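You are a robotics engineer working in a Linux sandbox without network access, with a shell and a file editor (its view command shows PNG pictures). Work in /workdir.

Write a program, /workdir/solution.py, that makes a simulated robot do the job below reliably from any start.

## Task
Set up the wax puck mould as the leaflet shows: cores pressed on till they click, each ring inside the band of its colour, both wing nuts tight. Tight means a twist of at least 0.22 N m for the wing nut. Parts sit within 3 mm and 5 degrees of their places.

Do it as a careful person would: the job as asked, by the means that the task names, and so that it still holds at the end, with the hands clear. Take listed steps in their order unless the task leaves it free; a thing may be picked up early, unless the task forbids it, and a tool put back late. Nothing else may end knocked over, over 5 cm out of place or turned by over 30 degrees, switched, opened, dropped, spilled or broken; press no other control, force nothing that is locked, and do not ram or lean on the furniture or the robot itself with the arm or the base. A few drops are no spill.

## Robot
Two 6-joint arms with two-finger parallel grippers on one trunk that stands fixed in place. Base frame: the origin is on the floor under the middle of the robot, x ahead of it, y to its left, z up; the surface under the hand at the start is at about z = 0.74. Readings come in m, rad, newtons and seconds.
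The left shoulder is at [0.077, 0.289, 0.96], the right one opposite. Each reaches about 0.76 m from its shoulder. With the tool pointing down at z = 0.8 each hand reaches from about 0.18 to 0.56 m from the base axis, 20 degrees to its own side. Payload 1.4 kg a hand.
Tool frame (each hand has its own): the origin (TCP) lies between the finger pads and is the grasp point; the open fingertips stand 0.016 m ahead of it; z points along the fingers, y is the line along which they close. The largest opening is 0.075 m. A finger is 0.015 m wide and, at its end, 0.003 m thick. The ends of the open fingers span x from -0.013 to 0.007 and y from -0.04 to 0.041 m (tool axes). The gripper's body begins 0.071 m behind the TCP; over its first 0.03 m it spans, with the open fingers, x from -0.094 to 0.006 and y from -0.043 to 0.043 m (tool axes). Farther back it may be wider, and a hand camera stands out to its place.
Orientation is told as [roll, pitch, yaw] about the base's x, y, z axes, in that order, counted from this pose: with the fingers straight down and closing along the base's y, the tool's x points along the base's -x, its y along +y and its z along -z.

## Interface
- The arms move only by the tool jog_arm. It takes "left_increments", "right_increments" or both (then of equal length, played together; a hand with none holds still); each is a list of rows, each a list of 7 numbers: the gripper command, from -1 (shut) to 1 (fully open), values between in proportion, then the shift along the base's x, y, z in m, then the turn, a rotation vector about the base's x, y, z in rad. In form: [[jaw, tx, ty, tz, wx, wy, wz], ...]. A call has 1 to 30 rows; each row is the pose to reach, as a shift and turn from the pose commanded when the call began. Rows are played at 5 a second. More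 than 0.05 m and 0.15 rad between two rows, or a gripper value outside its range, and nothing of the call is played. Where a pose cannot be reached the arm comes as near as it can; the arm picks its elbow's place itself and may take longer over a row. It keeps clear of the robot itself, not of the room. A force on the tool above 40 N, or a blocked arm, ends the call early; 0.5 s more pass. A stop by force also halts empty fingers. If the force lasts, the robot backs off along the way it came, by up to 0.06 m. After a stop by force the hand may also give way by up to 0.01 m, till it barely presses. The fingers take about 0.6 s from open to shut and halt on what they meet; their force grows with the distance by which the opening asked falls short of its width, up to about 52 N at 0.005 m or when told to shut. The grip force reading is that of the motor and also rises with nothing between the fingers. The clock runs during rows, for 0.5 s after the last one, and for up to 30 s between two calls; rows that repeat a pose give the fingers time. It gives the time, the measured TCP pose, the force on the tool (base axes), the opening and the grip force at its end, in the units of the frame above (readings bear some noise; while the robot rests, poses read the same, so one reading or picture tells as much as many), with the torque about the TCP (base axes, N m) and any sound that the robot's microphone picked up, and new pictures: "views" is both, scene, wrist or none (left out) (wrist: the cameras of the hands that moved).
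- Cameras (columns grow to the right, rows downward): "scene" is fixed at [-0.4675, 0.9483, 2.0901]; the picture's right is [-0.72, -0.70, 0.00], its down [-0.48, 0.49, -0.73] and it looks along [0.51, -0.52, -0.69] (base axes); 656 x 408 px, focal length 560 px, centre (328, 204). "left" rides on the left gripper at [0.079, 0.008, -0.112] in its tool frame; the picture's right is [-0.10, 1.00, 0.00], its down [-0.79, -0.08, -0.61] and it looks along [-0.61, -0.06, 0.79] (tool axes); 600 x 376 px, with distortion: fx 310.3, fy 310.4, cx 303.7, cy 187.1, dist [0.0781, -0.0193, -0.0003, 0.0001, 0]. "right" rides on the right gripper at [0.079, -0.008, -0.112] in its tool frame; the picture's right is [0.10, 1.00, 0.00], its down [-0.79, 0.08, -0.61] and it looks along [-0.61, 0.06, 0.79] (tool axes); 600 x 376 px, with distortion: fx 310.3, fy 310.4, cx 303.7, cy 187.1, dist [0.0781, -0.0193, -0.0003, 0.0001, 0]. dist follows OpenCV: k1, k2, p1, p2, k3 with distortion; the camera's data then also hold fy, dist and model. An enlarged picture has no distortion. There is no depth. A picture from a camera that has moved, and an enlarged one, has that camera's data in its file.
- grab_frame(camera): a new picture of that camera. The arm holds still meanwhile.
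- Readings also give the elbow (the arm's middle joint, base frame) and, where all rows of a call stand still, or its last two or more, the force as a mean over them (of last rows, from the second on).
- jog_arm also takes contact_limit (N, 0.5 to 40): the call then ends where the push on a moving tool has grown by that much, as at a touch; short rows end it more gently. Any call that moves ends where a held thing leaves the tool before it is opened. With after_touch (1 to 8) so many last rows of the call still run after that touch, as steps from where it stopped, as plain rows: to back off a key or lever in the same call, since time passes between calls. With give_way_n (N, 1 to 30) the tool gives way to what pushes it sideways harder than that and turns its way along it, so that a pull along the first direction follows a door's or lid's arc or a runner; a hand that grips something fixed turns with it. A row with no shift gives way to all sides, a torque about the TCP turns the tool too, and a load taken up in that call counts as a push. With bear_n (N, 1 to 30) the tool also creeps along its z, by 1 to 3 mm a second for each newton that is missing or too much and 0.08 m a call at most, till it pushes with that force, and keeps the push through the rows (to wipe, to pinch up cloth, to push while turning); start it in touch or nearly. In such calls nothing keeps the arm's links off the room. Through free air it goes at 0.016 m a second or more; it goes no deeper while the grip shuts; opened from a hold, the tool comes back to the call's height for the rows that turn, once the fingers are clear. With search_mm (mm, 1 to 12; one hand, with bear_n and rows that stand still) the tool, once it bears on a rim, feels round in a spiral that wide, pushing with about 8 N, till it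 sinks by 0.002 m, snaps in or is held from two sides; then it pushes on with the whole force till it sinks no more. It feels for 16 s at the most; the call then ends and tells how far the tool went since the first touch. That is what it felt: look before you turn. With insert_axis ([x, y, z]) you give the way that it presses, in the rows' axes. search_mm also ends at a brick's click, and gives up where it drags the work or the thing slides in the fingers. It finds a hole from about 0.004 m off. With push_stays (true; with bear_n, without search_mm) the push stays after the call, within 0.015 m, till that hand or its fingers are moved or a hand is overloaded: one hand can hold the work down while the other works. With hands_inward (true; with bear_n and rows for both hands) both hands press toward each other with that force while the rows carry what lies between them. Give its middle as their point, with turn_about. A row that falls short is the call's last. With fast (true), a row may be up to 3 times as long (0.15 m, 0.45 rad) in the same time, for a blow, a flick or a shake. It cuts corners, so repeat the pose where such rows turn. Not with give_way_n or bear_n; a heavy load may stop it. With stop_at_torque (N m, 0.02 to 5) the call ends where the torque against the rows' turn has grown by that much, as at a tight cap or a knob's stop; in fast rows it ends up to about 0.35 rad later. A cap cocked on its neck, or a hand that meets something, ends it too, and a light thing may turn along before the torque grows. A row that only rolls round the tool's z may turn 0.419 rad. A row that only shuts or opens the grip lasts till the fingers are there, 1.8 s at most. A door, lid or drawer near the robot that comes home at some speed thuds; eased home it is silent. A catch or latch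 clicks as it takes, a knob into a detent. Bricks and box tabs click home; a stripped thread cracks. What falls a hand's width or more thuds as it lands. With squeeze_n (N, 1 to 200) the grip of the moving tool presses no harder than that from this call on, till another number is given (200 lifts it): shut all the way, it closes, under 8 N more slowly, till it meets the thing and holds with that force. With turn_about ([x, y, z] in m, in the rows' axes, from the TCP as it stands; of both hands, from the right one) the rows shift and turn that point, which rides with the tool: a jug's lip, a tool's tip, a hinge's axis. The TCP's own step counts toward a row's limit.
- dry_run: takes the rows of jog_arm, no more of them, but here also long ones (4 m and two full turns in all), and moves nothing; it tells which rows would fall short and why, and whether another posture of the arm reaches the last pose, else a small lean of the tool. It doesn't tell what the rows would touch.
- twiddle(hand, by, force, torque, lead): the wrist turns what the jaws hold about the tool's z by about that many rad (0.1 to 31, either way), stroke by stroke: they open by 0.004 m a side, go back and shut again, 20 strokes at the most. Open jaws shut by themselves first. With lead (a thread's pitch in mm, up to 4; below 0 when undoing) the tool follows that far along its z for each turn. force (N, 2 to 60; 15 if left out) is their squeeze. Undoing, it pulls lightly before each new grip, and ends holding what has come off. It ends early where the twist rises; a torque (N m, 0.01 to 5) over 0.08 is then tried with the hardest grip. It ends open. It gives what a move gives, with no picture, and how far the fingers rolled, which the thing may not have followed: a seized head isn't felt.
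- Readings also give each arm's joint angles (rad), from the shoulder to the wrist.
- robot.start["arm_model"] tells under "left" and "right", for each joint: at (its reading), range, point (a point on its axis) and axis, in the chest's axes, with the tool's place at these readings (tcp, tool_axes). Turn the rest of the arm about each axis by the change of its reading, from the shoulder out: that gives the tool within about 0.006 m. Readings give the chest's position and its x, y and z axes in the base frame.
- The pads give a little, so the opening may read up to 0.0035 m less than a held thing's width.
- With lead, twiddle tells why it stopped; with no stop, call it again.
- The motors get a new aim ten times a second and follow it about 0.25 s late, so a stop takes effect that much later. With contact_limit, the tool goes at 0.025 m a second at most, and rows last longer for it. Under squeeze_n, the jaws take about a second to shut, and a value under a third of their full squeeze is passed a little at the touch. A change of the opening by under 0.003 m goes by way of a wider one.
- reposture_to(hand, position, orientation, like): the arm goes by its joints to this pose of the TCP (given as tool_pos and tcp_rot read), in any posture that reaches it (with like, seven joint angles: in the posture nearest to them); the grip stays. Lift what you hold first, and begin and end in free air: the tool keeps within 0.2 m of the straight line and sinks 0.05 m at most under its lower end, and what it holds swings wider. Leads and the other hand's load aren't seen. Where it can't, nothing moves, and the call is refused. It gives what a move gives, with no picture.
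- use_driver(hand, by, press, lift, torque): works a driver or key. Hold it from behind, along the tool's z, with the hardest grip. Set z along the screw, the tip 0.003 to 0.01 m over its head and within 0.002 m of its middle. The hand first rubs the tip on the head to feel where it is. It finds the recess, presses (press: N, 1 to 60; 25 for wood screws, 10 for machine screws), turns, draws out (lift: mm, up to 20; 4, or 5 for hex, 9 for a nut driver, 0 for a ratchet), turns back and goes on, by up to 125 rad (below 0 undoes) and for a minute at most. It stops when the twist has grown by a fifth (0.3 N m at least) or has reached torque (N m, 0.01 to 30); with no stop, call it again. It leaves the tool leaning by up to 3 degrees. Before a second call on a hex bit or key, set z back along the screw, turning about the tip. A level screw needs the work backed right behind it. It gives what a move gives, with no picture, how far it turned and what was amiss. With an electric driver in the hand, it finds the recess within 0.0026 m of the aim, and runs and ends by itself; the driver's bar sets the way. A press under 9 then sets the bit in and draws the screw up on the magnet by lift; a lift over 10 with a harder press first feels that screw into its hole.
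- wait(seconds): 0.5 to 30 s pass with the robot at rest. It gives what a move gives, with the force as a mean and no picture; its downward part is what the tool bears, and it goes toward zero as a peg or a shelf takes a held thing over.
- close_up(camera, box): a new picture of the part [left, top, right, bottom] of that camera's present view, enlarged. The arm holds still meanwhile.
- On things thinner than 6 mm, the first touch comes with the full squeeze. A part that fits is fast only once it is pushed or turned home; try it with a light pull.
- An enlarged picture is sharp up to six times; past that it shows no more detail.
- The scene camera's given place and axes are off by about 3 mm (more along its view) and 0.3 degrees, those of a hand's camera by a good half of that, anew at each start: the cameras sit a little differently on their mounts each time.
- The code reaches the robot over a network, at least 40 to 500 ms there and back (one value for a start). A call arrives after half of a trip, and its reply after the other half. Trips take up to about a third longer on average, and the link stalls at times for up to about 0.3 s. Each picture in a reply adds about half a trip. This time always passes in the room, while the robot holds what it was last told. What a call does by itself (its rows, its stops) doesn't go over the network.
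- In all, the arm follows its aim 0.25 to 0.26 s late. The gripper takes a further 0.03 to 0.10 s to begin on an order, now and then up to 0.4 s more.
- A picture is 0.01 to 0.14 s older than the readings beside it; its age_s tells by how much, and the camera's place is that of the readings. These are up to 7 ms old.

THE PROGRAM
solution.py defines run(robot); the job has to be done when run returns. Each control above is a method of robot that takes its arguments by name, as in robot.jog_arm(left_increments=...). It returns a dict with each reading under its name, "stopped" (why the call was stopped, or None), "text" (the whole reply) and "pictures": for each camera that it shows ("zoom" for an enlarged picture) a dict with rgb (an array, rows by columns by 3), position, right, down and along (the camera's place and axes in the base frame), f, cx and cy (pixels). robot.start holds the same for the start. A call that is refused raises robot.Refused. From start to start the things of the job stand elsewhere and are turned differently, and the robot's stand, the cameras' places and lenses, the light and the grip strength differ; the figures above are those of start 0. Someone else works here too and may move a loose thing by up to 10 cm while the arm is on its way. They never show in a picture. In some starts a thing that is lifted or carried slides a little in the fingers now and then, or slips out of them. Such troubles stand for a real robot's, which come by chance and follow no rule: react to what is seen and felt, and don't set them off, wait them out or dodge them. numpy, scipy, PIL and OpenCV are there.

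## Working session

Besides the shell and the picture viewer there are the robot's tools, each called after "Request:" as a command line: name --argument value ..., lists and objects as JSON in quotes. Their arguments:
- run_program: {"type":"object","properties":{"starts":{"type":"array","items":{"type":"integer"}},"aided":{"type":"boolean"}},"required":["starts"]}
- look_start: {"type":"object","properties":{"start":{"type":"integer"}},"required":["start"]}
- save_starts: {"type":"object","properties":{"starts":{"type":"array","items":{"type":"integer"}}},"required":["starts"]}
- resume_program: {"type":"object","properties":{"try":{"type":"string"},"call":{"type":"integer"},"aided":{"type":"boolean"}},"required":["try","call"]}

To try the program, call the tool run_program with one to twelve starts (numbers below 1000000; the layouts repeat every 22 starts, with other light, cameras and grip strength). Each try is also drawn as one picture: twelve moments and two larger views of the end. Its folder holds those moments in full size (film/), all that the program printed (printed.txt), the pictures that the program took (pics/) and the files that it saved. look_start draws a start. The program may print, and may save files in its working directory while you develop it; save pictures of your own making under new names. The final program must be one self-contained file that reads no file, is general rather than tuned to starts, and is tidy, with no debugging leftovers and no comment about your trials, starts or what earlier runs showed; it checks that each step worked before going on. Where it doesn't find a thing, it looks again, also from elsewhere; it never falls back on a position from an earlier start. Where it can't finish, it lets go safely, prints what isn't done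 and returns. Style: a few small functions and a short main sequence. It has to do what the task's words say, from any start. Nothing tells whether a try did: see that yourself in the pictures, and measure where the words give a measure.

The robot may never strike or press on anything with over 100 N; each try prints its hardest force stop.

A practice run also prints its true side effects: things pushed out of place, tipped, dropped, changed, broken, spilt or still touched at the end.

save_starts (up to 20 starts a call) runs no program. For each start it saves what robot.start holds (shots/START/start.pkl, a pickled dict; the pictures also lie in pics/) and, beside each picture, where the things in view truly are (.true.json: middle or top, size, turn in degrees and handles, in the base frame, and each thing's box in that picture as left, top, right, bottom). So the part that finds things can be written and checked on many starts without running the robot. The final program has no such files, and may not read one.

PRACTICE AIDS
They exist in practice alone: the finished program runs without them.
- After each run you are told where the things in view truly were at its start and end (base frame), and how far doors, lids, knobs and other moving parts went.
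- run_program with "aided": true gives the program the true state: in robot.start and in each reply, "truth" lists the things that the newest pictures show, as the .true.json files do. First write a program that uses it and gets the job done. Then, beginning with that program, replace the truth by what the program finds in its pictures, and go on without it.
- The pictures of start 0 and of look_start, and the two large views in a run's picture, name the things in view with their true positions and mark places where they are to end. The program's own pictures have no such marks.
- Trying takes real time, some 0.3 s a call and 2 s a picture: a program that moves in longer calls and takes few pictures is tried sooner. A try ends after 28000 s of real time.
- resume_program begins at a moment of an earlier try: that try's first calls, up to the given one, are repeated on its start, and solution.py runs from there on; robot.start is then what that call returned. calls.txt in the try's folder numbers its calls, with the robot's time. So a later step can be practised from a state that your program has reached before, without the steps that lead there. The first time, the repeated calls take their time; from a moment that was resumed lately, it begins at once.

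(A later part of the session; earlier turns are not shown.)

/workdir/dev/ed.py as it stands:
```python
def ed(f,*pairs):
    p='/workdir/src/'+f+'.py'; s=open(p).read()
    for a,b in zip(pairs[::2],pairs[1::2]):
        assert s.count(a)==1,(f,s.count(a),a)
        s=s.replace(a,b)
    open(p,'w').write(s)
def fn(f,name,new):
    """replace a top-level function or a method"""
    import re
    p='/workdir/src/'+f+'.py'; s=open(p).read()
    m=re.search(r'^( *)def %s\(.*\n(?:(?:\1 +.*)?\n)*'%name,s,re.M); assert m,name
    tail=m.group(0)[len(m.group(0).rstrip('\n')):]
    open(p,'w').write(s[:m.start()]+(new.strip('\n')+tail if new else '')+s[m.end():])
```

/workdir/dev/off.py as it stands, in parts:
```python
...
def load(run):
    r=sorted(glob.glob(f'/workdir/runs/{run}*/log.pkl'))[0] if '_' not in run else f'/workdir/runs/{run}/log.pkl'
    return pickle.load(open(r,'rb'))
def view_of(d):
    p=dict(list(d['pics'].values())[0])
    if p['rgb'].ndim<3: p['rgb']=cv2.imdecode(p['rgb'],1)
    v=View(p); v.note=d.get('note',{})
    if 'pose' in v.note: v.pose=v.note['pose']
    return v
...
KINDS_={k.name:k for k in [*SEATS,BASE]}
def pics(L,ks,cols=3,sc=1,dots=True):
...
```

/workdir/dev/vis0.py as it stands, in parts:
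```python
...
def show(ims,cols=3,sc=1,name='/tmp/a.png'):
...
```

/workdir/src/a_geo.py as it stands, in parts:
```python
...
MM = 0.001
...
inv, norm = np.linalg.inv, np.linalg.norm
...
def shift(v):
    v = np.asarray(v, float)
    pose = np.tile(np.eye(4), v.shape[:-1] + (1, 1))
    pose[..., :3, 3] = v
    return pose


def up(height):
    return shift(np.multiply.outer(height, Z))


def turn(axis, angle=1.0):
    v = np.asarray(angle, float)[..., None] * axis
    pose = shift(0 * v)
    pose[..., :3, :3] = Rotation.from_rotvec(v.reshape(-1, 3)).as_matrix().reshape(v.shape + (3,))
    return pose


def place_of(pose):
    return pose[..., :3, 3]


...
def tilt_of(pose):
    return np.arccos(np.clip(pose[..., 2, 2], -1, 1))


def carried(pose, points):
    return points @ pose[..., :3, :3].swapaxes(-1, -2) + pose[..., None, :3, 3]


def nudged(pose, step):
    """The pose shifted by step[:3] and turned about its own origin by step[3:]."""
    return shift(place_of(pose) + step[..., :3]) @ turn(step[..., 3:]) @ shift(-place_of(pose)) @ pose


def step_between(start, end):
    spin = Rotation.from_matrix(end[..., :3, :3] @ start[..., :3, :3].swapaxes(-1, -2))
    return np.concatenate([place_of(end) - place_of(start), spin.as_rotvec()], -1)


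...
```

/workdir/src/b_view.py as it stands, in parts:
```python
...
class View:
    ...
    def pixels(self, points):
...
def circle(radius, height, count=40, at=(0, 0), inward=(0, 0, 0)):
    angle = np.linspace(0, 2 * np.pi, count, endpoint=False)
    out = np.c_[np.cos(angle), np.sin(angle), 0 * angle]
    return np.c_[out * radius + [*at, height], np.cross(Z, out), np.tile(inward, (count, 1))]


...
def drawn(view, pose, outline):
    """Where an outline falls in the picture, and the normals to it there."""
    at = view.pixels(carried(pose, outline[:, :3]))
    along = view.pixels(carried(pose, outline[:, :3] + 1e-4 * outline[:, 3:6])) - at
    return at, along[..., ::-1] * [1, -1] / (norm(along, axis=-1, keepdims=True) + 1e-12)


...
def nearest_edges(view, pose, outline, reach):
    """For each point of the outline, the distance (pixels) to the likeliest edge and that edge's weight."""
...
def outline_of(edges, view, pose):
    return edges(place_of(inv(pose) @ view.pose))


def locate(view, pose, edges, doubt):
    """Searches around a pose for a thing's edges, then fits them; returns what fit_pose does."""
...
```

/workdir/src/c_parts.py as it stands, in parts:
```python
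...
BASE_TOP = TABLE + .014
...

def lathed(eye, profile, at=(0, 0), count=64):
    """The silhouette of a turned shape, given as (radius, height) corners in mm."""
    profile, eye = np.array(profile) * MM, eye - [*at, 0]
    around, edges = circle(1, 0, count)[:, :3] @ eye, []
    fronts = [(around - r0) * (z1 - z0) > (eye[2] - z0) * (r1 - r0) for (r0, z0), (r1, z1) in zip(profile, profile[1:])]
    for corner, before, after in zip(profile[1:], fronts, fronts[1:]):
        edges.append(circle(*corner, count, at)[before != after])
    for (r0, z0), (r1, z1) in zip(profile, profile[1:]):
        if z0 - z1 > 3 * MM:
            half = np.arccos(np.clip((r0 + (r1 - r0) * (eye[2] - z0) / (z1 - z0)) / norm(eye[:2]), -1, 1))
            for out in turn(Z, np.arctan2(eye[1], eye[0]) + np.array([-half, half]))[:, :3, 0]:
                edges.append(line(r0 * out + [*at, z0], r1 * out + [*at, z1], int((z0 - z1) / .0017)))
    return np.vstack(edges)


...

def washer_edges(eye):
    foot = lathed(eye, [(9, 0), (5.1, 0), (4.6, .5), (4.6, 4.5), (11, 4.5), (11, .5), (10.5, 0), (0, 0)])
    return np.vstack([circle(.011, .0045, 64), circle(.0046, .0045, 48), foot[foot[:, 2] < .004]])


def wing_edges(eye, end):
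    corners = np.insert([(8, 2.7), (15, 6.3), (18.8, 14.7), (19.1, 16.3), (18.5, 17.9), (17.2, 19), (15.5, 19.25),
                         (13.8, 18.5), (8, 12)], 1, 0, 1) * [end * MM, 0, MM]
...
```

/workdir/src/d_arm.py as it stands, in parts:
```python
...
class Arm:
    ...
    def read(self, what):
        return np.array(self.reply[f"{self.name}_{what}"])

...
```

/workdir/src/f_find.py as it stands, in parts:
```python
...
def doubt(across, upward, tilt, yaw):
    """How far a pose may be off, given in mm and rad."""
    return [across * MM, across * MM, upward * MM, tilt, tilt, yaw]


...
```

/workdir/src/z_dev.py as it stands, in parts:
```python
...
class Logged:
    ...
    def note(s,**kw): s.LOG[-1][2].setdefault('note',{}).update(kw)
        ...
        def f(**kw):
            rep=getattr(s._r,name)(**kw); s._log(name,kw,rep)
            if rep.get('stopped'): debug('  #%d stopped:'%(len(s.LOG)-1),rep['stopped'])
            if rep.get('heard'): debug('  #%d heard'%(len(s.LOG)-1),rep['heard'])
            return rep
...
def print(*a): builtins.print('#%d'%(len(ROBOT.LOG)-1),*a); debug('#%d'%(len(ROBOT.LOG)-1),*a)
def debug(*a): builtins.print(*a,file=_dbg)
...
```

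```bash
cd /workdir; ls -la --time-style=full-iso runs/031_start16 runs/031_start21 | cut -c24-; sed -n '/TIGHTEN/,$p' runs/031_start16/debug.txt | cut -c1-150 | head -75
```

```text
nt     4096 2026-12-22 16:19:54.577629791 +0000 .
nt     4096 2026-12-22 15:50:01.637554167 +0000 ..
nt    16583 1970-01-01 00:00:00.000000000 +0000 calls.txt
nt    23872 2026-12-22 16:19:07.025627785 +0000 debug.txt
nt     4096 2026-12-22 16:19:54.421629784 +0000 film
nt  1620618 1970-01-01 00:00:00.000000000 +0000 film.png
nt 24881519 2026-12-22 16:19:07.021627785 +0000 log.pkl
nt    20480 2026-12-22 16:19:03.614659909 +0000 pics
nt      121 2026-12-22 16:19:06.982597788 +0000 printed.txt
nt    57980 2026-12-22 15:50:00.842262992 +0000 solution.py



nt     4096 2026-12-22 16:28:21.313651164 +0000 .
nt     4096 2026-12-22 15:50:01.637554167 +0000 ..
nt    21003 1970-01-01 00:00:00.000000000 +0000 calls.txt
nt    28146 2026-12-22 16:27:38.053649339 +0000 debug.txt
nt     4096 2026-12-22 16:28:21.213651160 +0000 film
nt  1532895 1970-01-01 00:00:00.000000000 +0000 film.png
nt 33721093 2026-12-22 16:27:38.049649339 +0000 log.pkl
nt    24576 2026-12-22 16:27:34.523756749 +0000 pics
nt      469 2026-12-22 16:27:36.298559159 +0000 printed.txt
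nt    57980 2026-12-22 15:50:01.642794485 +0000 solution.py
TIGHTEN (0.098, 0) left #590
  #593 see mould 0.73 [-0.6  2.9 -1.6  4.6  2.8  2.1]
  #594 see wing nut 0.90 [  1.6   1.    3.4  -2.2  -0.  677.7]
  #596 see wing nut 0.83 [-0.7 -0.9  0.1  0.3 -0.6 -9.4]
  key -0.41 tilt 0.04 [-0.194 -0.251 -0.8    0.485  0.008  1.718]
  turned -1.7911251481387538 [-0.02  0.01  0.05] [-0.2  0.3 -0.1]
  nut height 7.421494325940525
  #602 see wing nut 0.84 [-2.3  0.9 -0.4 -4.   4.4 97.7]
  key 1.77 tilt 0.0 [ 2.476  0.906  1.508 -5.653  0.655  2.006]
  turned -1.7876446824772667 [-0.01  0.06  0.02] [ 0.  -0.5  0.6]
  nut height 7.058240070003663
  #609 see wing nut 0.90 [-0.  -0.1 -0.6  2.   0.  93. ]
  key 1.76 tilt 0.0 [ 1.501 -0.395  2.28  -5.415 -4.603 -1.853]
  turned -1.779863488006568 [-0.01  0.    0.04] [-0.2  0.9 -0.4]
  nut height 6.469906453077878
  #616 see wing nut 0.86 [ -0.2   0.1  -0.7  -0.2   0.4 109.5]
  key 1.78 tilt 0.0 [ 2.898  0.492  3.941 -4.796 -6.955 -0.126]
  turned -1.7827329392173838 [0.06 0.06 0.05] [ 2.3 -1.9  1.2]
  nut height 5.8057870098954245
  #623 see wing nut 0.86 [ 0.1  0.  -0.6 -4.2  4.6 19.6]
  key 1.69 tilt 0.0 [ 2.288  1.059  3.113 -5.965 -4.233  2.797]
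  turned -1.785760878251111 [0.04 0.03 0.1 ] [ 1.4 -0.8  1.9]
  nut height 5.182492227913671
  #630 see wing nut 0.89 [ 0.1  0.  -0.6  1.8 -0.8 88.8]
  key 1.76 tilt 0.0 [ 3.262  1.266  3.123 -7.033 -6.21   4.434]
  turned -1.782660262874634 [0.   0.04 0.04] [ 0.8 -1.1  1.3]
  nut height 4.542050166381872
  #637 see wing nut 0.87 [-0.2 -0.3 -0.6 -3.5  3.9 11.4]
  key 1.68 tilt 0.0 [ 3.25   1.135  3.213 -4.3   -4.913  1.649]
  turned -1.7770106438408837 [0.   0.02 0.02] [ 0.3 -0.3  0.8]
  nut height 3.9779707330154235
  #644 see wing nut 0.88 [ 0.   0.5 -0.6  3.3 -1.4 76.1]
  key 1.75 tilt 0.0 [ 2.198  0.017  1.157 -3.516 -7.346  3.643]
  turned -1.7847654900365106 [0.05 0.04 0.09] [ 2.3 -0.8  0.7]
  nut height 3.4069888960019945
  #651 see wing nut 0.91 [-0.3 -0.  -0.6  4.2 -1.2 60.5]
  key 1.73 tilt 0.0 [ 3.078  0.503  2.48  -2.844 -1.234 -0.586]
  turned -1.778775356435502 [0.   0.03 0.03] [ 0.7 -0.5  1.7]
  nut height 2.7740630714692127
  #658 see wing nut 0.87 [ 0.3  0.  -0.7  0.9  0.5 85.1]
  key 1.76 tilt 0.0 [ 3.636  1.007  2.268 -5.28  -6.78   1.108]
  turned -1.7820923164339244 [0.03 0.01 0.06] [-2.   1.8 -0.3]
  nut height 2.07494118056617
  #665 see wing nut 0.88 [-0.2 -0.1 -0.6 -1.5  0.8 97.2]
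  key 1.77 tilt 0.0 [ 3.51   1.719  2.369 -5.241 -7.887  4.681]
  turned -1.781939762622072 [0.04 0.06 0.07] [ 1.2 -0.3  1.3]
  nut height 1.4550819339456122
  #672 see wing nut 0.87 [ 0.3 -0.1 -0.5 -1.3 -1.1 98.3]
  key 1.77 tilt 0.0 [ 2.562  1.876  1.381 -4.656 -2.839  3.941]
  turned -1.7843318003203448 [0.05 0.07 0.06] [ 2.6 -1.3  1. ]
  nut height 0.9413474887719486
  #679 see wing nut 0.82 [-0.3  0.2 -0.8 -0.   1.3 96.4]
  key 1.77 tilt 0.0 [ 3.439  1.077  2.469 -5.375 -4.678 -0.11 ]
  #682 stopped: stopped in row 30 (left hand): the torque grew by the amount asked; the commanded pose is now the measured one
  turned -1.2148834837369655 [0.14 0.19 0.13] [ 0.2  0.1 -0.1]
  #684 see wing nut 0.85 [  1.6  -2.    0.3  -1.9  -1.  703.5]
  nut height 0.39710477714094417
  #686 see wing nut 0.79 [ 0.8  0.2 -0.4 -1.1 -1.9  3. ]
  key -0.67 tilt 0.01 [-1.524  0.798 -0.098 -0.84   0.479 -0.928]
  #689 stopped: stopped in row 11 (left hand): the torque grew by the amount asked; the commanded pose is now the measured one
  turned -1.2485834702628331 [0.15 0.08 0.19] [ 0.4  0.8 -1.6]
  #691 see wing nut 0.85 [ -0.5  -0.3   0.1  -2.9  -1.2 -16.6]
TIGHTEN (-0.098, 0) right #691
  #694 see mould 0.81 [ 0.3 -3.   0.9 -6.1 -0.8 -4.3]
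  #695 see wing nut 0.81 [    0.9     1.5     1.8    -2.2    -1.4 -1545.1]
  #697 see wing nut 0.81 [-0.3  0.4  0.9  1.4 -0.1  7.7]
  key -0.36 tilt 0.0 [ 1.37   0.448  4.967  1.882 -8.018 -3.9  ]
  turned -1.7195022323486802 [ 0.02 -0.02  0.02] [ 1.  -0.1  1.2]
  nut height 6.652334562721962
  #703 see wing nut 0.84 [ -2.7   0.2   0.2   0.2  -2.6 105.3]
  key 1.77 tilt 0.0 [ 2.513  0.989  2.828  1.294 -6.904 -0.352]
  turned -1.7241753850964088 [-0.03  0.05  0.04] [1.3 0.4 1.5]
  nut height 6.846082427348299
  #710 see wing nut 0.82 [-0.2  0.2 -0.5 -0.9  1.3 65.6]
  key 1.74 tilt 0.0 [  1.982   1.269   3.845   4.442 -10.719   4.079]
```

```bash
cd /workdir; awk '/#86[0-9] /{f=1} f' runs/031_start21/debug.txt | cut -c1-150 | head -52; sed -n '/#458$/,/#521/p' runs/031_start21/debug.txt | cut -c1-120
```

```text
  #860 see wing nut 0.83 [-0.  -0.1 -1.   3.5  0.1 87.4]
  key 1.76 tilt 0.0 [1.395 1.695 1.552 1.343 0.488 0.956]
  #863 stopped: stopped in row 27 (right hand): the torque grew by the amount asked; the commanded pose is now the measured one
  turned -0.8084782994539006 [-0.14  0.23  0.14] [ 0.2  0.7 -1.3]
  #865 see wing nut 0.89 [   2.    -0.2   -0.6   -0.5    1.  1132.3]
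  nut height -1.0077325961724837
  #867 see wing nut 0.78 [-0.1  0.8 -0.9 -0.1 -3.2  1.8]
  key -0.25 tilt 0.0 [-0.756 -0.106  3.301  1.922 -1.461  4.311]
  #870 stopped: stopped in row 15 (right hand): the torque grew by the amount asked; the commanded pose is now the measured one
  turned -1.3389789633857152 [-0.16  0.32  0.25] [ 0.2  0.5 -0.8]
  #872 see wing nut 0.88 [  -0.6   -0.7    0.9   -0.2   -1.3 -450.2]
  nut height -0.9988709038880605
  #874 see wing nut 0.76 [-0.   0.4 -0.1  0.4  0.7  9.8]
  key -0.69 tilt 0.0 [ 0.083 -0.034  2.141  6.36  -5.311 -3.027]
  #877 stopped: stopped in row 14 (right hand): the torque grew by the amount asked; the commanded pose is now the measured one
  turned -1.4403320269227053 [-0.02  0.35  0.17] [ 1.4 -0.2 -0.1]
  #879 see wing nut 0.88 [  0.1  -0.1   0.2  -0.8  -1.1 -80.8]
TIGHTEN (0.098, 0) left #879
  #882 see mould 0.66 [0.9 2.2 0.3 6.2 0.3 1.5]
  #883 see wing nut 0.86 [  1.3  -1.1  -4.9  -0.9  -1.3 -11. ]
  #885 see wing nut 0.84 [ -1.8  -1.    0.5   2.6   0.6 -14.4]
  key 1.87 tilt 0.0 [ 2.336  0.911  5.691 -5.22  -9.452  3.991]
#886 Setback: the fingers do not get round the nut
TIGHTEN (0.098, 0) left #913
  #915 see mould 0.65 [-0.1 -0.2 -0.6  1.2  0.5 -0.6]
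  #916 see wing nut 0.86 [  1.2  -1.   -4.7  -2.3  -2.  -11.7]
  #918 see wing nut 0.83 [ -1.7  -0.9   0.5   1.2   0.6 -13.2]
  key 1.87 tilt 0.0 [ 1.533  0.521  5.963 -3.39  -7.712 -0.036]
#919 Setback: the fingers do not get round the nut
TIGHTEN (0.098, 0) left #946
  #948 see mould 0.67 [-0.2 -0.  -0.   0.6 -0.  -0.2]
  #949 see wing nut 0.86 [  1.2  -1.1  -4.8  -1.5  -1.8 -11.9]
  #951 see wing nut 0.83 [ -1.4  -0.7   0.8   3.2   0.4 -12.6]
  key 1.87 tilt 0.0 [ 1.624  0.645  5.617 -7.313 -8.791  0.578]
  #954 stopped: stopped in row 7 (left hand): the torque grew by the amount asked; the commanded pose is now the measured one
  turned 1.3383485572914933 [-0.02 -0.14  0.42] [ 1.4 -0.2  0.6]
  #956 see wing nut 0.87 [-0.5 -0.1 -0.1 -3.6  2.6  7.6]
TIGHTEN (-0.098, 0) right #956
  #959 see mould 0.81 [-0.1 -2.4  0.2 -8.2 -1.1 -1.7]
  #960 see wing nut 0.81 [   2.1   -0.5   -6.3   -1.9    1.8 1162.2]
  #962 see wing nut 0.69 [-0.7 -0.5  1.1 -0.2 -1.6 16.3]
  key -0.76 tilt 0.0 [ 1.458 -0.306  6.714  3.268 -9.259 -6.364]
#963 Setback: the fingers do not get round the nut
TIGHTEN (0.098, 0) left #990
  #992 see mould 0.65 [ 0.4  2.2  0.   6.6 -0.1  1.9]
  #993 see wing nut 0.86 [  1.2  -1.1  -4.7  -2.2  -1.4 -11.9]
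  #995 see wing nut 0.81 [ -2.   -0.7   0.3   0.5   0.5 -14.4]
  key 1.87 tilt 0.0 [ 2.014  0.517  5.203 -5.29  -8.276  0.366]
  #998 stopped: stopped in row 7 (left hand): the torque grew by the amount asked; the commanded pose is now the measured one
  turned 1.3511344548736128 [-0.08 -0.15  0.25] [ 0.4 -0.1  0.7]
  #1000 see wing nut 0.82 [ 0.   0.1  0.5 -0.8  1.9 11.2]
TIGHTEN (-0.098, 0) right #1000
MOVE washer right (0.098, 0) cost 2.4 lean 0.77 [ 0.666 -0.091  0.739] #458
  #460 see washer 0.61 [ 2.1 -2.8  2.  -1.2 -3.5  0. ]
  #464 see washer 0.37 [ 0.7  0.4 -0.5  2.7  5.7 -0. ]
  grasp miss [ 2.889 -1.252  1.758]
  #469 see washer 0.37 [ 1.1  1.  -0.2 -3.3  2.   0. ]
  grasp miss [ 4.255 -0.608  1.439]
  #472 see washer 0.42 [ 1.4  0.4 -0.  -1.  -0.6 -0. ]
  grasp miss [ 2.981 -1.968  1.01 ]
  #474 see washer 0.51 [-0.7  0.1 -0.3  6.2  1.4 -0. ]
  #477 see washer 0.32 [-0.  -0.1 -0.3 -4.9  0.8  0. ]
  #478 see mould 0.76 [-1.5  0.6 -0.5  5.2  3.7 -3. ]
  #479 see stud 0.85 [ 1.2 -0.5  0.1  0.2  0.1  0. ]
  peck 0 [0. 0. 0.] [-0.5  0.9 -0.9]
  peck 1 [-0.  0.  0.] [-0.4  1.5 -1.3]
  peck 2 [ 0.  -0.5  0. ] [ 0.4  0.7 -1. ]
  peck 3 [0.4 0.6 0. ] [ 0.3  0.3 -1. ]
  peck 4 [-0.9 -0.2  0. ] [-0.   0.1 -0.8]
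  peck 5 [ 0.8 -0.5  0. ] [-0.1 -0.6 -1.2]
  peck 6 [-0.3  1.1  0. ] [ 0.4 -1.1 -1. ]
  peck 7 [-0.6 -1.1  0. ] [-0.5 -0.7 -0.9]
  peck 8 [1.2 0.5 0. ] [-0.2  0.7 -0.9]
  peck 9 [-1.3  0.5  0. ] [ 0.1  0.6 -0.8]
  #492 see washer 0.33 [ -0.1  -1.2  -0.4   4.9 -17.5  -0. ]
  #493 see mould 0.70 [ 0.8 -0.2  0.4  2.   0.8  1.4]
  #494 see stud 0.85 [ 1.1 -0.5  0.1  0.1 -0.1 -0. ]
  peck 0 [0. 0. 0.] [ 0.1 -0.4 -1.3]
  peck 1 [-0.  0.  0.] [ 0.7  0.  -1.3]
  peck 2 [ 0.  -0.5  0. ] [-0.   0.1 -1.7]
  peck 3 [0.4 0.6 0. ] [ 0.5  0.3 -1.6]
  peck 4 [-0.9 -0.2  0. ] [ 0.  -0.6 -1.4]
  peck 5 [ 0.8 -0.5  0. ] [-0.1 -0.3 -1.6]
  peck 6 [-0.3  1.1  0. ] [-0.1  1.3 -1.3]
  peck 7 [-0.6 -1.1  0. ] [-0.6 -0.6 -1.2]
  peck 8 [1.2 0.5 0. ] [ 1.3 -0.3 -1.1]
  peck 9 [-1.3  0.5  0. ] [-1.5  1.5 -1.3]
  #507 see washer 0.32 [-0.3 -0.6 -0.1  6.  -8.   0. ]
  #508 see mould 0.72 [-0.5  0.4 -0.2 -0.3  0.2  0.2]
  #509 see stud 0.80 [ 1.  -0.6  0.1  0.1 -0.1 -0. ]
  peck 0 [0. 0. 0.] [-0.3  0.2 -1.5]
  peck 1 [-0.  0.  0.] [ 0.6 -0.5 -1.2]
  peck 2 [ 0.  -0.5  0. ] [ 0.1  0.1 -1.2]
  peck 3 [0.4 0.6 0. ] [ 0.7 -0.2 -1.3]
  peck 4 [-0.9 -0.2  0. ] [ 0.6  0.2 -1.3]
  peck 5 [ 0.8 -0.5  0. ] [ 0.3 -1.  -1.5]
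  peck 6 [-0.3  1.1  0. ] [-1.   1.2 -1.3]
  peck 7 [-0.6 -1.1  0. ] [ 0.6 -0.1 -1.5]
  peck 8 [1.2 0.5 0. ] [-0.1 -0.5 -1.2]
  peck 9 [-1.3  0.5  0. ] [-1.6  1.1 -1.6]
#521 Setback: the washer does not go on
```

```bash
cd /workdir; python3 - <<'E'
import sys,os; sys.path.insert(0,'dev')
from off import *
for run in '031_start16','031_start21','027_start8':
    L=load(run)
    fs=sorted(glob.glob(f'runs/{run}/pics/*'),key=os.path.getmtime); 
    fs=[f for f in fs if not f.endswith('json')]
    t=np.array([os.path.getctime(f) for f in fs]); t.sort()
    ks=[k for k in range(1,len(L)) if 'pics' in L[k][2]]
    print(run,len(fs),len(ks),fs[:2],t[-1]-t[0])
    t=t[-len(ks):]; A=[];b=[]
    for i in range(1,len(ks)):
        seg=L[ks[i-1]+1:ks[i]]
        rows=sum(len(v) for n,kw,d in seg for k,v in kw.items() if 'incre' in k)
        A.append([L[ks[i]][0]=='grab_frame',L[ks[i]][0]=='close_up',len(seg),rows]); b.append(t[i]-t[i-1])
    A=np.array(A,float);b=np.array(b)
    x=least_squares(lambda x:A@x-b,np.ones(4),loss='cauchy').x
    print('grab,closeup,call,row',x.round(3),'tot',A.sum(0),(A.sum(0)*x).round(),b.sum())
E
nproc; top -bn1 | head -12
```

```text
031_start16 245 242 ['runs/031_start16/pics/106_zoom.png', 'runs/031_start16/pics/366_zoom.png'] 1742.4279282093048
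grab,closeup,call,row [0.55 0.41 0.03 0.18] tot [  54.  187.  558. 5520.] [ 30.  77.  14. 988.] 1734.753821849823
031_start21 354 351 ['runs/031_start21/pics/408_zoom.png', 'runs/031_start21/pics/786_zoom.png'] 2252.5345437526703
grab,closeup,call,row [0.73 0.49 0.15 0.16] tot [  60.  290.  652. 6601.] [  44.  144.   96. 1076.] 2245.8718264102936
027_start8 257 254 ['runs/027_start8/pics/122_zoom.png', 'runs/027_start8/pics/404_zoom.png'] 1267.7161288261414
grab,closeup,call,row [0.8  0.47 0.21 0.12] tot [  60.  193.  426. 4230.] [ 48.  91.  88. 517.] 1259.917321920395
2
top - 16:30:55 up  3:42,  0 users,  load average: 0.01, 0.07, 0.12
Tasks: 81 total, 1 running, 80 sleep, 0 d-sleep, 0 stopped, 0 zombie
%Cpu(s):  0.0 us,  0.0 sy,  0.0 ni, 97.6 id,  2.4 wa,  0.0 hi,  0.0 si,  0.0 st 
MiB Mem :   3984.8 total,   3415.1 free,    399.1 used,    398.2 buff/cache     
MiB Swap:      0.0 total,      0.0 free,      0.0 used.   3585.7 avail Mem 

  PID USER      PR  NI    VIRT    RES    SHR S  %CPU  %MEM     TIME+ COMMAND
    1 root      10 -10   65680  13384  10040 S   0.0   0.3   0:41.65 process_a+
    2 root      20   0       0      0      0 S   0.0   0.0   0:00.00 kthreadd
    3 root      20   0       0      0      0 S   0.0   0.0   0:00.00 pool_work+
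    4 root       0 -20       0      0      0 I   0.0   0.0   0:00.00 kworker/R+
    5 root       0 -20       0      0      0 I   0.0   0.0   0:00.00 kworker/R+
```

```bash
cd /workdir; for d in runs/025*; do echo $d $(stat -c %y $d/solution.py | cut -c12-19) $(ls -tr $d/pics/* | xargs stat -c %z | sort | sed -n '4p;$p' | cut -c12-19); done; python3 - <<'E'
import sys,os; sys.path.insert(0,'dev')
from off import *
for run in '031_start16',:
    L=load(run)
    fs=[f for f in glob.glob(f'runs/{run}/pics/*') if not f.endswith('json')]
    t=np.array([os.path.getctime(f) for f in fs]); t.sort()
    ks=[k for k in range(1,len(L)) if 'pics' in L[k][2]]
    t=t[-len(ks):]-t[0]
    ck=[(k,d['clock']) for k,(n,kw,d) in enumerate(L) if 'clock' in d]
    marks=[0]+[k for k,(n,kw,d) in enumerate(L) if 'state' in d.get('note',{})]+[len(L)-1]
    for a,b in zip(marks,marks[1:]):
        kinds=[d['note']['kind'] for n,kw,d in L[a+1:b+1] if 'kind' in d.get('note',{})]
        print(a,kinds[:1],'real %.0f sim %.0f rows %d'%(np.diff(np.interp([a,b],ks,t))[0],np.diff(np.interp([a,b],*zip(*ck)))[0],sum(len(v) for n,kw,d in L[a+1:b+1] for k,v in kw.items() if 'incre' in k)),end=' | ')
E
```

```text
runs/025_start14 14:04:54 14:04:55 14:05:51
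runs/025_start16 14:05:13 14:05:14 14:06:05
runs/025_start17 14:05:14 14:05:15 14:06:12
runs/025_start20 14:05:14 14:05:14 14:06:08
runs/025_start3 14:04:55 14:04:55 14:05:58
runs/025_start4 14:04:55 14:04:56 14:05:54
runs/025_start7 14:05:15 14:05:16 14:06:13
runs/025_start9 14:04:55 14:04:55 14:05:50
0 [] real 28 sim 60 rows 210 | 28 [] real 32 sim 27 rows 93 | 54 ['disc'] real 56 sim 80 rows 153 | 84 ['disc'] real 66 sim 88 rows 358 | 116 ['disc'] real 26 sim 36 rows 112 | 142 ['disc'] real 28 sim 42 rows 131 | 164 ['core'] real 46 sim 56 rows 199 | 194 ['core'] real 33 sim 36 rows 118 | 215 ['core'] real 28 sim 34 rows 113 | 236 ['core'] real 25 sim 38 rows 98 | 257 ['orange ring'] real 31 sim 29 rows 94 | 272 [] real 44 sim 28 rows 97 | 298 ['orange ring'] real 73 sim 65 rows 109 | 318 ['orange ring'] real 120 sim 107 rows 441 | 354 ['teal ring'] real 57 sim 56 rows 201 | 380 ['teal ring'] real 32 sim 41 rows 149 | 403 ['mould'] real 52 sim 56 rows 206 | 431 ['washer'] real 70 sim 60 rows 218 | 459 ['washer'] real 6 sim 10 rows 56 | 463 [] real 28 sim 27 rows 91 | 489 ['washer'] real 91 sim 90 rows 215 | 527 ['wing nut'] real 50 sim 59 rows 188 | 564 ['wing nut'] real 39 sim 41 rows 138 | 590 ['mould'] real 324 sim 240 rows 858 | 691 ['mould'] real 328 sim 239 rows 847 | 792 ['mould'] real 21 sim 27 rows 103 | 
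```

```bash
cd /workdir; sed -n '/#521/,/MOVE washer.*-0.098/p' runs/031_start21/debug.txt | cut -c1-120; python3 - <<'E'
import sys,os; sys.path.insert(0,'dev')
from off import *
L=load('031_start21'); pics(L,[464,474,477,479],2,.9)
E
```

```text
#521 Setback: the washer does not go on
  #527 see washer 0.42 [ 1.9  0.5  2.2 -3.7  3.5 -0. ]
washer [(0.45, [0.286, -0.26, 0.739]), (0.4, [0.667, -0.094, 0.739])]
wing nut [(0.61, [0.417, -0.343, 0.738]), (0.59, [0.304, -0.114, 0.738])]
MOVE washer right (0.098, 0) cost 2.4 lean 0.77 [ 0.667 -0.094  0.739] #554
  #556 see washer 0.58 [ 0.2  1.   1.   0.7 -3.4 -0. ]
  #563 see washer 0.35 [-0.9  0.9  0.8 -3.6  3.1 -0. ]
  grasp miss [4.156 0.241 2.263]
  #568 see washer 0.33 [ 0.1  1.   0.  -2.1 -0.3 -0. ]
  grasp miss [ 5.146 -0.651  2.161]
  #571 see washer 0.43 [ 1.2 -1.4 -0.5  0.   4.6  0. ]
  grasp miss [ 3.952 -1.7    1.904]
  #573 see washer 0.47 [-0.6 -0.2 -0.   3.9  4.4  0. ]
  #576 see washer 0.35 [-0.2 -0.6 -0.2 -1.   0.8  0. ]
  #577 see mould 0.75 [ 0.5 -0.9 -0.5 -0.3 -0.  -0.6]
  #578 see stud 0.80 [ 1.1 -0.6  0.1  0.2  0.  -0. ]
  peck 0 [0. 0. 0.] [ 0.3  0.5 -3.7]
  pressed [ 0.639  0.775  0.351  6.04  -5.688 -0.498]
  #585 see mould 0.71 [-0.5  1.   0.5  2.1  0.2  3.3]
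  #586 see washer 0.48 [  0.8  -1.2   0.2  11.8 -10.5   0. ]
MOVE washer right (-0.098, 0) cost 0.2 lean 0.00 [ 0.286 -0.26   0.739] #586
```

View /tmp/a.png

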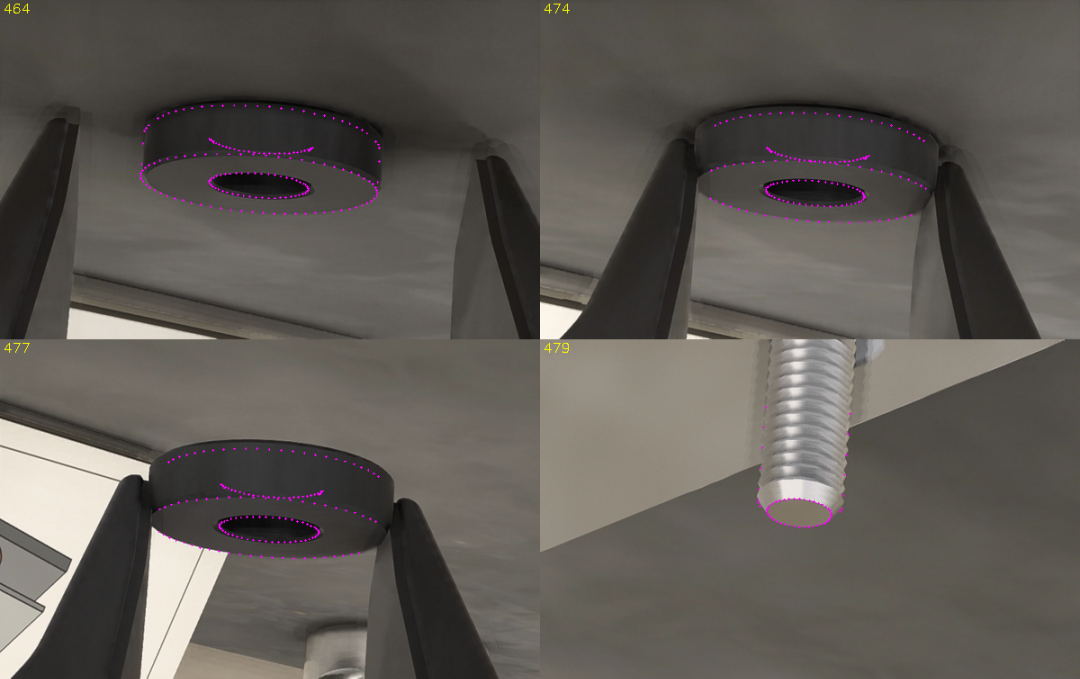

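```bash
cd /workdir; cat > dev/bias.py <<'E'
from off import *
import re
TN={'disc':'stamp disc','core':'mould core','orange ring':'mould ring','teal ring':'mould ring','washer':'thick washer','wing nut':'wing nut','clamp plate':'clamp plate'}
def rows(run):
    L=load(run); txt=open(f'/workdir/runs/{run}/debug.txt').read()
    base=[t for t in L[0][2]['truth'] if t['name']=='mould base'][0]
    for k in range(len(L)-3):
        n0,n1,n2=[L[k+i][2].get('note',{}) for i in range(3)]
        if n0.get('kind') in TN and n1.get('kind')=='mould':
            kind=KINDS_[n0['kind']]; tr=L[k+1][2].get('truth') or []
            base=([t for t in tr if t['name']=='mould base']+[base])[0]
            c=[t for t in tr+(L[k][2].get('truth') or []) if t['name']==TN[kind.name]]
            if not c: continue
            est=place_of(n0['fit']@up(kind.height/2)); t=min(c,key=lambda t:norm(est-t['centre']))
            B=shift([*base['centre'][:2],BASE_TOP])@turn(Z,np.radians(base['yaw'])); E=n1['fit']
            if B[:3,0]@E[:3,0]<0: B=B@turn(Z,np.pi)
            sv=place_of(n2['fit']-n2['guess']) if n2.get('kind')=='stud' else np.zeros(3)
            err=place_of(B@inv(E)@shift(est-sv))-t['centre']
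            yaw=np.arctan2(n0['tool'][1,1],n0['tool'][0,1])-np.pi/2; R=turn(Z,-yaw)[:3,:3]
            seg=txt.split('#%d see mould'%(k+1))[1]; seg=re.split(r'see (?!stud)|pressed|Setback',seg)[0]; pk=re.findall(r'peck.*\[(.*)\]',seg)
            last=R@np.array(pk[-1].split(),float) if pk else np.zeros(3)
            yield kind.name[-4:],np.pi-tilt_of(n0['tool']),run[4:],k,n0['arm'][0],R@err*1000,len(pk),last,n0['share']
if __name__=='__main__':
    np.set_printoptions(precision=1)
    R=[r for a in sys.argv[1:] for p in sorted(glob.glob(f'/workdir/runs/{a}*/log.pkl')) for r in rows(p.split('/')[-2])]
    for r in sorted(R,key=lambda r:r[:2]): print('%s %.2f %s #%d %s'%r[:5],r[5],r[6],r[7][:2],'%.2f'%r[8])
E
cd dev; python3 bias.py 031; python3 - <<'E'
from off import *
L=load('031_start21'); print(L[478][2]['truth'][:3])
E
```

```text
core 0.01 start21 #305 r [ 1.2  1.1 -0.7] 3 [0.1 0.6] 0.98
core 0.14 start16 #247 r [-0.2 -0.3  0.6] 1 [-0.3  0.1] 0.93
core 0.20 start21 #283 r [ 0.2  0.4 -0.2] 3 [-0.2  0.4] 0.95
core 0.29 start16 #226 r [-0.4 -0.1  0.3] 2 [-1.4  0.7] 0.95
core 0.50 start21 #259 r [-0.6  0.5  0.6] 3 [-0.6  0.8] 0.83
core 0.64 start21 #235 l [ 1.2 -0.  -1. ] 1 [-0.   0.9] 0.90
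core 0.66 start16 #205 r [ 0.6  0.1 -0.2] 2 [0.1 1. ] 0.92
core 0.83 start16 #183 r [ 0.  -0.3  0.1] 2 [0.4 0.2] 0.76
disc 0.02 start21 #214 l [-0.7  0.1 -0.1] 1 [ 1.5 -2. ] 0.96
disc 0.03 start16 #154 l [-0.2 -0.6 -0. ] 2 [ 0.  -2.4] 0.95
disc 0.35 start21 #169 l [-0.3 -0.1 -0.1] 1 [-1.3 -0.3] 1.00
disc 0.42 start16 #98 l [ 0.7 -1.6  0.6] 10 [-2.  -0.4] 0.98
disc 0.43 start21 #190 l [-0.5  0.2  0. ] 3 [-1.5 -1.2] 0.98
disc 0.44 start16 #133 l [-0.3 -0.3  0.8] 1 [-1.7 -0.1] 1.00
disc 0.57 start21 #66 l [-0.5 -0.5  0.4] 1 [-1.7 -0.5] 0.98
disc 0.58 start16 #74 r [-1.3  0.1 -0.2] 2 [-1.7 -1.4] 0.96
ring 0.08 start16 #393 r [-0.2 -0.1  0.2] 2 [ 0.5 -1.8] 0.93
ring 0.29 start21 #349 l [ 0.   0.4 -0.3] 1 [-1.7 -0.4] 0.96
ring 0.42 start16 #367 l [ 0.2 -0.7 -0.4] 5 [-2.5 -0.2] 0.99
ring 0.44 start21 #422 l [-0.2 -0.5 -0. ] 5 [-1.5 -1. ] 0.95
ring 0.61 start16 #344 l [ 0.3 -1.  -0.1] 2 [-2.4 -1.3] 0.88
ring 0.64 start21 #329 l [ 0.5  0.6 -0.2] 1 [-1.8 -0.5] 0.96
ring 0.64 start16 #330 l [-0.2 -0.4 -0.4] 10 [-1.8  0.1] 0.96
ring 0.64 start21 #398 l [0.4 0.6 0.1] 5 [-2.  -0.4] 0.95
ring 0.85 start16 #309 r [ 0.4 -0.3 -0.3] 1 [-1.5 -0.3] 0.84
sher 0.02 start21 #598 r [-0.5  0.3  0.5] 1 [-0.8 -0.3] 0.93
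sher 0.23 start16 #444 l [-1.   0.1  1.6] 6 [-2.7  0.4] 0.79
sher 0.30 start16 #512 r [-1.8 -0.2  1.2] 6 [-2.3 -0.3] 0.77
sher 0.74 start21 #507 r [ 5.1  0.4 -0.4] 10 [-0.5  1.9] 0.32
sher 0.75 start21 #492 r [ 5.2  0.  -0.4] 10 [-0.2  2.1] 0.33
sher 0.77 start21 #576 r [2.5 0.5 0.6] 1 [0.5 0.2] 0.35
sher 0.77 start21 #477 r [ 5.7  0.7 -0.1] 10 [0.5 0.4] 0.32
[{'name': 'mould base', 'centre': [0.458, -0.043, 0.773], 'size': [0.23, 0.152, 0.067], 'yaw': -90.0, 'tilt': 0, 'foot_top_z': [0.74, 0.807]}, {'name': 'stamp disc', 'centre': [0.417, -0.002, 0.758], 'size': [0.047, 0.047, 0.009], 'yaw': 146.0, 'tilt': 0, 'foot_top_z': [0.754, 0.763]}, {'name': 'mould ring', 'centre': [0.499, -0.084, 0.769], 'size': [0.056, 0.056, 0.031], 'yaw': 78.0, 'tilt': 0, 'foot_top_z': [0.754, 0.785]}]
```

```bash
cd /workdir; f=runs/031_start16/debug.txt; (grep -A14 '#98 see' $f;  grep -A19 '#330 see' $f; grep -A9 '#367 see' $f; grep -A10 '#444 see' $f) | cut -c1-100; python3 - <<'E'
import sys,os; sys.path.insert(0,'dev')
from off import *
L=load('031_start21'); L2=load('031_start16')
ims=[]
for l,k in (L,477),(L,598),(L2,444),(L2,512):
    v=view_of(l[k][2]); im=np.clip(v.rgb[40:340,130:470]*2,0,255).astype(np.uint8); ims.append(im)
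show(ims,2,1.5)
E
```

```text
  #98 see disc 0.98 [ 0.5 -0.8  0.3 -1.5  0.5 -0. ]
  #99 see mould 0.88 [ 0.9  1.8 -1.2  0.8  1.1  2. ]
  peck 0 [0. 0. 0.] [ 0.7 -1.  -0.5]
  peck 1 [-0.  0.  0.] [ 0.4 -0.6 -0.9]
  peck 2 [ 0.  -0.5  0. ] [ 0.5 -1.2 -0.9]
  peck 3 [0.4 0.6 0. ] [-0.7 -0.4 -0.5]
  peck 4 [-0.9 -0.2  0. ] [-1.3  0.1 -1. ]
  peck 5 [ 0.8 -0.5  0. ] [ 0.8  0.7 -0.7]
  peck 6 [-0.3  1.1  0. ] [ 0.8  1.  -0.6]
  peck 7 [-0.6 -1.1  0. ] [ 0.7  0.7 -0.4]
  peck 8 [1.2 0.5 0. ] [ 1.1 -0.4 -0.6]
  peck 9 [-1.3  0.5  0. ] [-1.9  0.8 -9.8]
  pressed [ 0.846  0.151 -0.617 -4.568 -0.211 -4.211]
  #115 see mould 0.86 [-0.7 -0.3  0.6  0.3 -0.2 -0. ]
  #116 see disc 0.90 [-0.5  1.  -0.3  0.6  1.6  0. ]
  #330 see orange ring 0.96 [ 0.9 -0.8  0.1 -0.9  1.1 -0. ]
  #331 see mould 0.75 [ 1.1 -0.1  0.  -3.4 -2.3 -0.5]
  peck 0 [0. 0. 0.] [-0.3 -0.5 -0.8]
  peck 1 [-0.  0.  0.] [ 0.1 -1.  -0.3]
  peck 2 [ 0.1 -1.   0. ] [-0.  -0.9 -0.5]
  peck 3 [0.9 1.1 0. ] [ 0.3  0.2 -0.9]
  peck 4 [-1.7 -0.3  0. ] [-0.6  0.3 -0.8]
  peck 5 [ 1.7 -1.1  0. ] [ 1.5 -1.1 -0.6]
  peck 6 [-0.6  2.2  0. ] [-0.8  1.4 -0.9]
  peck 7 [-1.1 -2.2  0. ] [-1.2 -0.9 -1. ]
  peck 8 [2.5 0.9 0. ] [ 1.9 -0.3 -0.8]
  peck 9 [-2.6  1.1  0. ] [-1.3  1.2 -0.7]
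  #344 see orange ring 0.88 [ 0.6 -0.7  0.3  2.7  2.5 -0. ]
  #345 see mould 0.69 [-0.2 -0.5  0.4 -1.2 -1.2 -0.7]
  peck 0 [0. 0. 0.] [-2.9  0.9 -1. ]
  peck 1 [-0.  0.  0.] [-2.7  0.5 -8. ]
  pressed [-3.226  0.589 -0.188  3.314  8.253 -2.997]
  #353 see mould 0.64 [-0.   0.2 -0.1 -0.5  0.9  0.9]
  #354 see orange ring 0.92 [ 0.8 -0.   0.3 -1.6 -1.2  0. ]
MOVE teal ring left (0.041, -0.04) cost 0.8 lean 0.42 [0.547 0.16  0.739] #354
  #367 see teal ring 0.99 [-0.7  0.3 -1.7  1.3  4.1  0. ]
  #368 see mould 0.64 [ 0.4 -0.1 -0.4  4.1 -2.4  1.2]
  peck 0 [0. 0. 0.] [-0.6 -0.4 -1.6]
  peck 1 [-0.  0.  0.] [-0.3 -1.4 -1. ]
  peck 2 [ 0.1 -1.   0. ] [-0.  -1.7 -1. ]
  peck 3 [0.9 1.1 0. ] [ 0.2 -0.1 -1.2]
  peck 4 [-1.7 -0.3  0. ] [-2.1  1.4 -9. ]
  pressed [-0.84  -0.846 -0.541  0.173  2.787  0.587]
  #379 see mould 0.68 [-0.   1.   0.2 -1.   0.8  0.6]
  #380 see teal ring 0.86 [-0.4 -0.1 -0.4 -2.6 -0.   0. ]
  #444 see washer 0.79 [-0.3  0.2  0.1  3.   4.3 -0. ]
  #445 see mould 0.75 [-0.9 -1.3 -1.2  1.9 -0.  -2.4]
  #446 see stud 0.83 [ 1.3  1.2  0.1 -0.   0.  -0. ]
  peck 0 [0. 0. 0.] [ 1.4 -0.3  0.8]
  peck 1 [-0.  0.  0.] [ 1.1 -0.6  0.7]
  peck 2 [ 0.  -0.5  0. ] [ 0.6 -0.2  0.6]
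  peck 3 [0.4 0.6 0. ] [0.2 0.  0.8]
  peck 4 [-0.9 -0.2  0. ] [-0.1 -0.3  0.8]
  peck 5 [ 0.8 -0.5  0. ] [ -2.2   1.6 -10.3]
  pressed [-0.697  1.099  0.953  6.775 10.968 -0.056]
  #458 see mould 0.57 [ 0.   0.1  0.8 -0.2 -0.9 -0. ]
```

View /tmp/a.png

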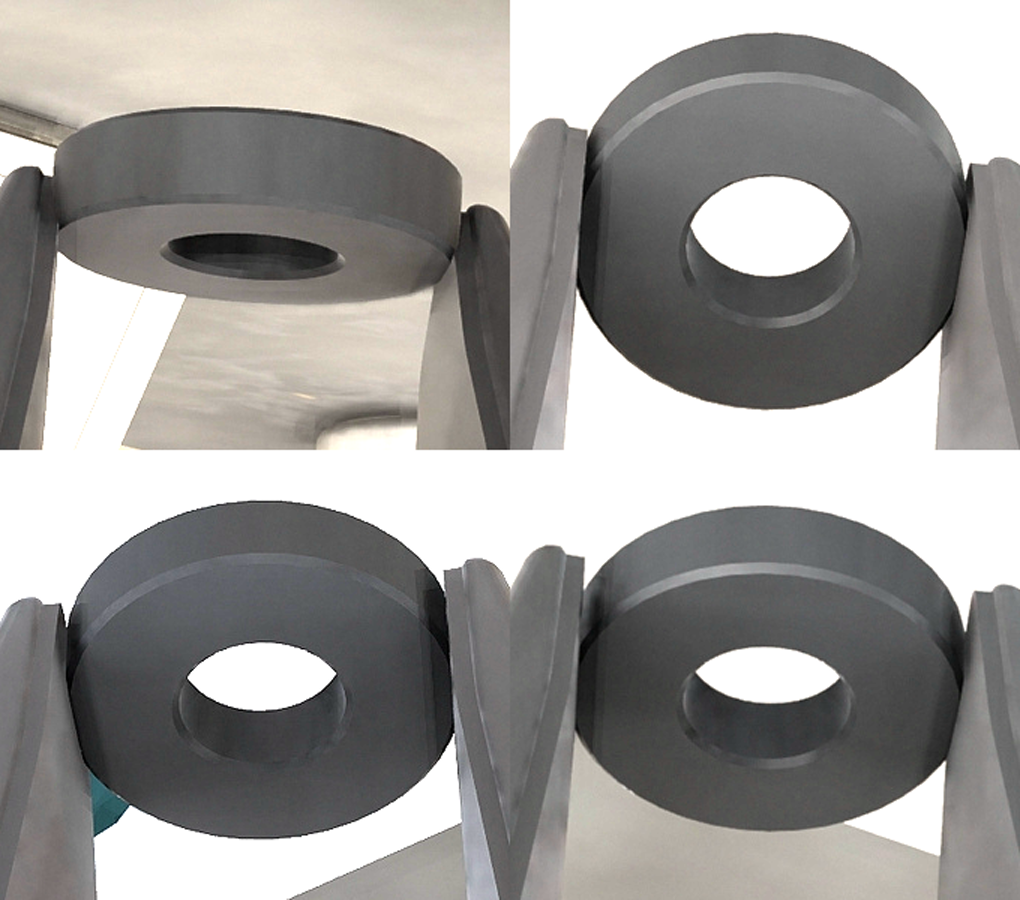

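```bash
cd /workdir; python3 - <<'E'
import sys; sys.path.insert(0,'dev')
from ed import *
ed('c_parts','''def lathed(eye, profile, at=(0, 0), count=64):
    """The silhouette of a turned shape, given as (radius, height) corners in mm."""''','''def lathed(eye, profile, at=(0, 0), count=64, creases=False):
    """The silhouette of a turned shape, given as (radius, height) corners in mm, and perhaps its near creases."""''',
'[before != after])','[(before != after) | (before & creases)])')
fn('c_parts','washer_edges','''
def washer_edges(eye):
    rim = lathed(eye, [(0, 5), (10.5, 5), (11, 4.5), (11, .5), (10.5, 0), (0, 0)])
    hole = lathed(eye, [(9, 0), (5.1, 0), (4.6, .5), (4.6, 4.5), (5.1, 5), (9, 5)], count=40, creases=True)
    mouth = hole[:, :2] + eye[:2] / eye[2] * np.maximum(.0045 - hole[:, 2:3], 0)
    return np.vstack([rim, hole[norm(mouth, axis=1) < .00515]])
''')
E
cat > dev/wa.py <<'E'
from off import *
import off
np.set_printoptions(precision=1)
V=[]
for run in '031_start21','031_start16','027_start8':
    L=load(run)
    for k,(n,kw,d) in enumerate(L):
        if d.get('note',{}).get('kind')=='washer': V.append((run,k,view_of(d)))
pickle.dump(V,open('/tmp/wa.pkl','wb'))
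def model(p,creases=True):
    r,c,h=p; R=11
    def e(eye):
        rim = lathed(eye, [(0, h), (R-c, h), (R, h-c), (R, c), (R-c, 0), (0, 0)],creases=creases)
        hole = lathed(eye, [(9, 0), (r+c, 0), (r, c), (r, h-c), (r+c, h), (9, h)], count=40, creases=True)
        mouth = hole[:, :2] + eye[:2] / eye[2] * np.maximum(.0045 - hole[:, 2:3], 0)
        return np.vstack([rim, hole[norm(mouth, axis=1) < (r+c+.05)*MM]])
    return e
for run,k,v in V:
    if k in(477,598,444,512):
        P=locate(v,v.note['fit'],model([4.6,.5,5]),doubt(4,4,.05,.001))[0]; p=np.array([4.6,.5,5])
        for it in range(4):
            o=outline_of(model(p),v,P); off_,w=nearest_edges(v,P,o,3); at,nm=drawn(v,P,o); tg=at+off_[:,None]*nm
            rad=norm(o[:,:2],axis=1)/MM; z=o[:,2]/MM
            def res(x):
                dr,dc,dh=x[6:]; face=(z<.01)|(z>p[2]-.01)
                r2=rad+np.where(rad<8,dr+dc*face,-dc*face); z2=z+np.where(z>2.5,dh-dc*~face,dc*~face)
                return ((v.pixels(carried(nudged(P,x[:6]),np.c_[o[:,:2]*(r2/rad)[:,None],z2*MM]))-tg)*nm).sum(1)*np.sqrt(w)
            x=least_squares(res,np.zeros(9),loss='cauchy',f_scale=.5,x_scale='jac').x; P=nudged(P,x[:6]); p+=x[6:]
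        print(k,p.round(2).tolist(),np.median(abs(res(0*x))).round(2),step_between(v.note['fit'],P)*1000)
E
cd dev; python3 wa.py
```

```text
477 [4.55, 0.0, 0.89] 1.72 [ -90.7  -82.4   33.4  -30.     6.5 1480.8]
598 [33.1, -20.01, 1.85] 9.27 [  -44.3   -24.     78.      2.8   -11.2 -2378.9]
444 [4.59, 0.32, 3.29] 0.41 [ -20.6   12.9   24.8  -15.7   25.2 1035.5]
512 [4.09, 0.22, 3.66] 0.85 [-22.7 -11.5  22.7   3.5 -13.3 451.7]
477 [4.31, 0.01, 3.41] 0.62 [-27.6   4.9  20.1  -3.1   0.2 910.4]
```

```bash
cd /workdir/dev; python3 - <<'E'
s=open('wa.py').read()
s=s.replace("x=least_squares(res,np.zeros(9),loss='cauchy',f_scale=.5,x_scale='jac').x;","S=np.array([.003]*3+[.02,.02,1e-6,.1,.1,.1]); x=S*least_squares(lambda y:np.r_[res(y*S),y*.5],np.zeros(9),loss='soft_l1',f_scale=.5).x;")
open('wa.py','w').write(s)
E
python3 wa.py
```

```text
477 [4.57, 0.03, 4.7] 0.59 [-3.3 -3.1  0.8  4.3 -4.1 -0. ]
598 [4.7, 0.02, 4.53] 0.31 [ 0.9  0.5 -1.4 11.9 -9.5 -0. ]
444 [4.67, 0.03, 4.44] 0.37 [  1.7  -1.   -1.6 -11.2 -19.4  -0. ]
512 [4.91, 0.02, 4.72] 0.39 [ 2.3  1.2 -2.1  3.4 -5.  -0. ]
477 [4.42, 0.26, 4.79] 0.69 [-1.7  0.3  1.  -2.9 -2.4 -0.1]
```

```bash
cd /workdir/dev; cat > t.py <<'E'
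from off import *
V=pickle.load(open('/tmp/wa.pkl','rb'))
exec('def model'+open('wa.py').read().split('def model')[1].split('for run,k,v')[0])
ims=[]
for run,k,v in V:
    if k in(477,444) and '031' in run:
        P,sh,_=locate(v,v.note['fit'],model([4.6,.5,5]),doubt(3,3,.05,.001)); print(sh,step_between(v.note['fit'],P)*1000)
        im=cv2.resize(np.clip(v.rgb*2,0,255).astype(np.uint8),None,fx=2.4,fy=2.4,interpolation=cv2.INTER_CUBIC)
        for q in v.pixels(carried(P,outline_of(model([4.6,.5,5]),v,P)[:,:3])): cv2.circle(im,tuple(((q+.5)*2.4*16-8).astype(int).tolist()),14,(255,0,255),-1,cv2.LINE_8,4)
        ims.append(im[150:760,360:1080])
show(ims,2,1)
E
python3 t.py
```

```text
0.4174757281553398 [ -3.95  -3.72   1.    14.94 -17.17  -0.01]
0.48660714285714285 [-1.05  0.54  1.15  4.68  2.79  0.  ]
```

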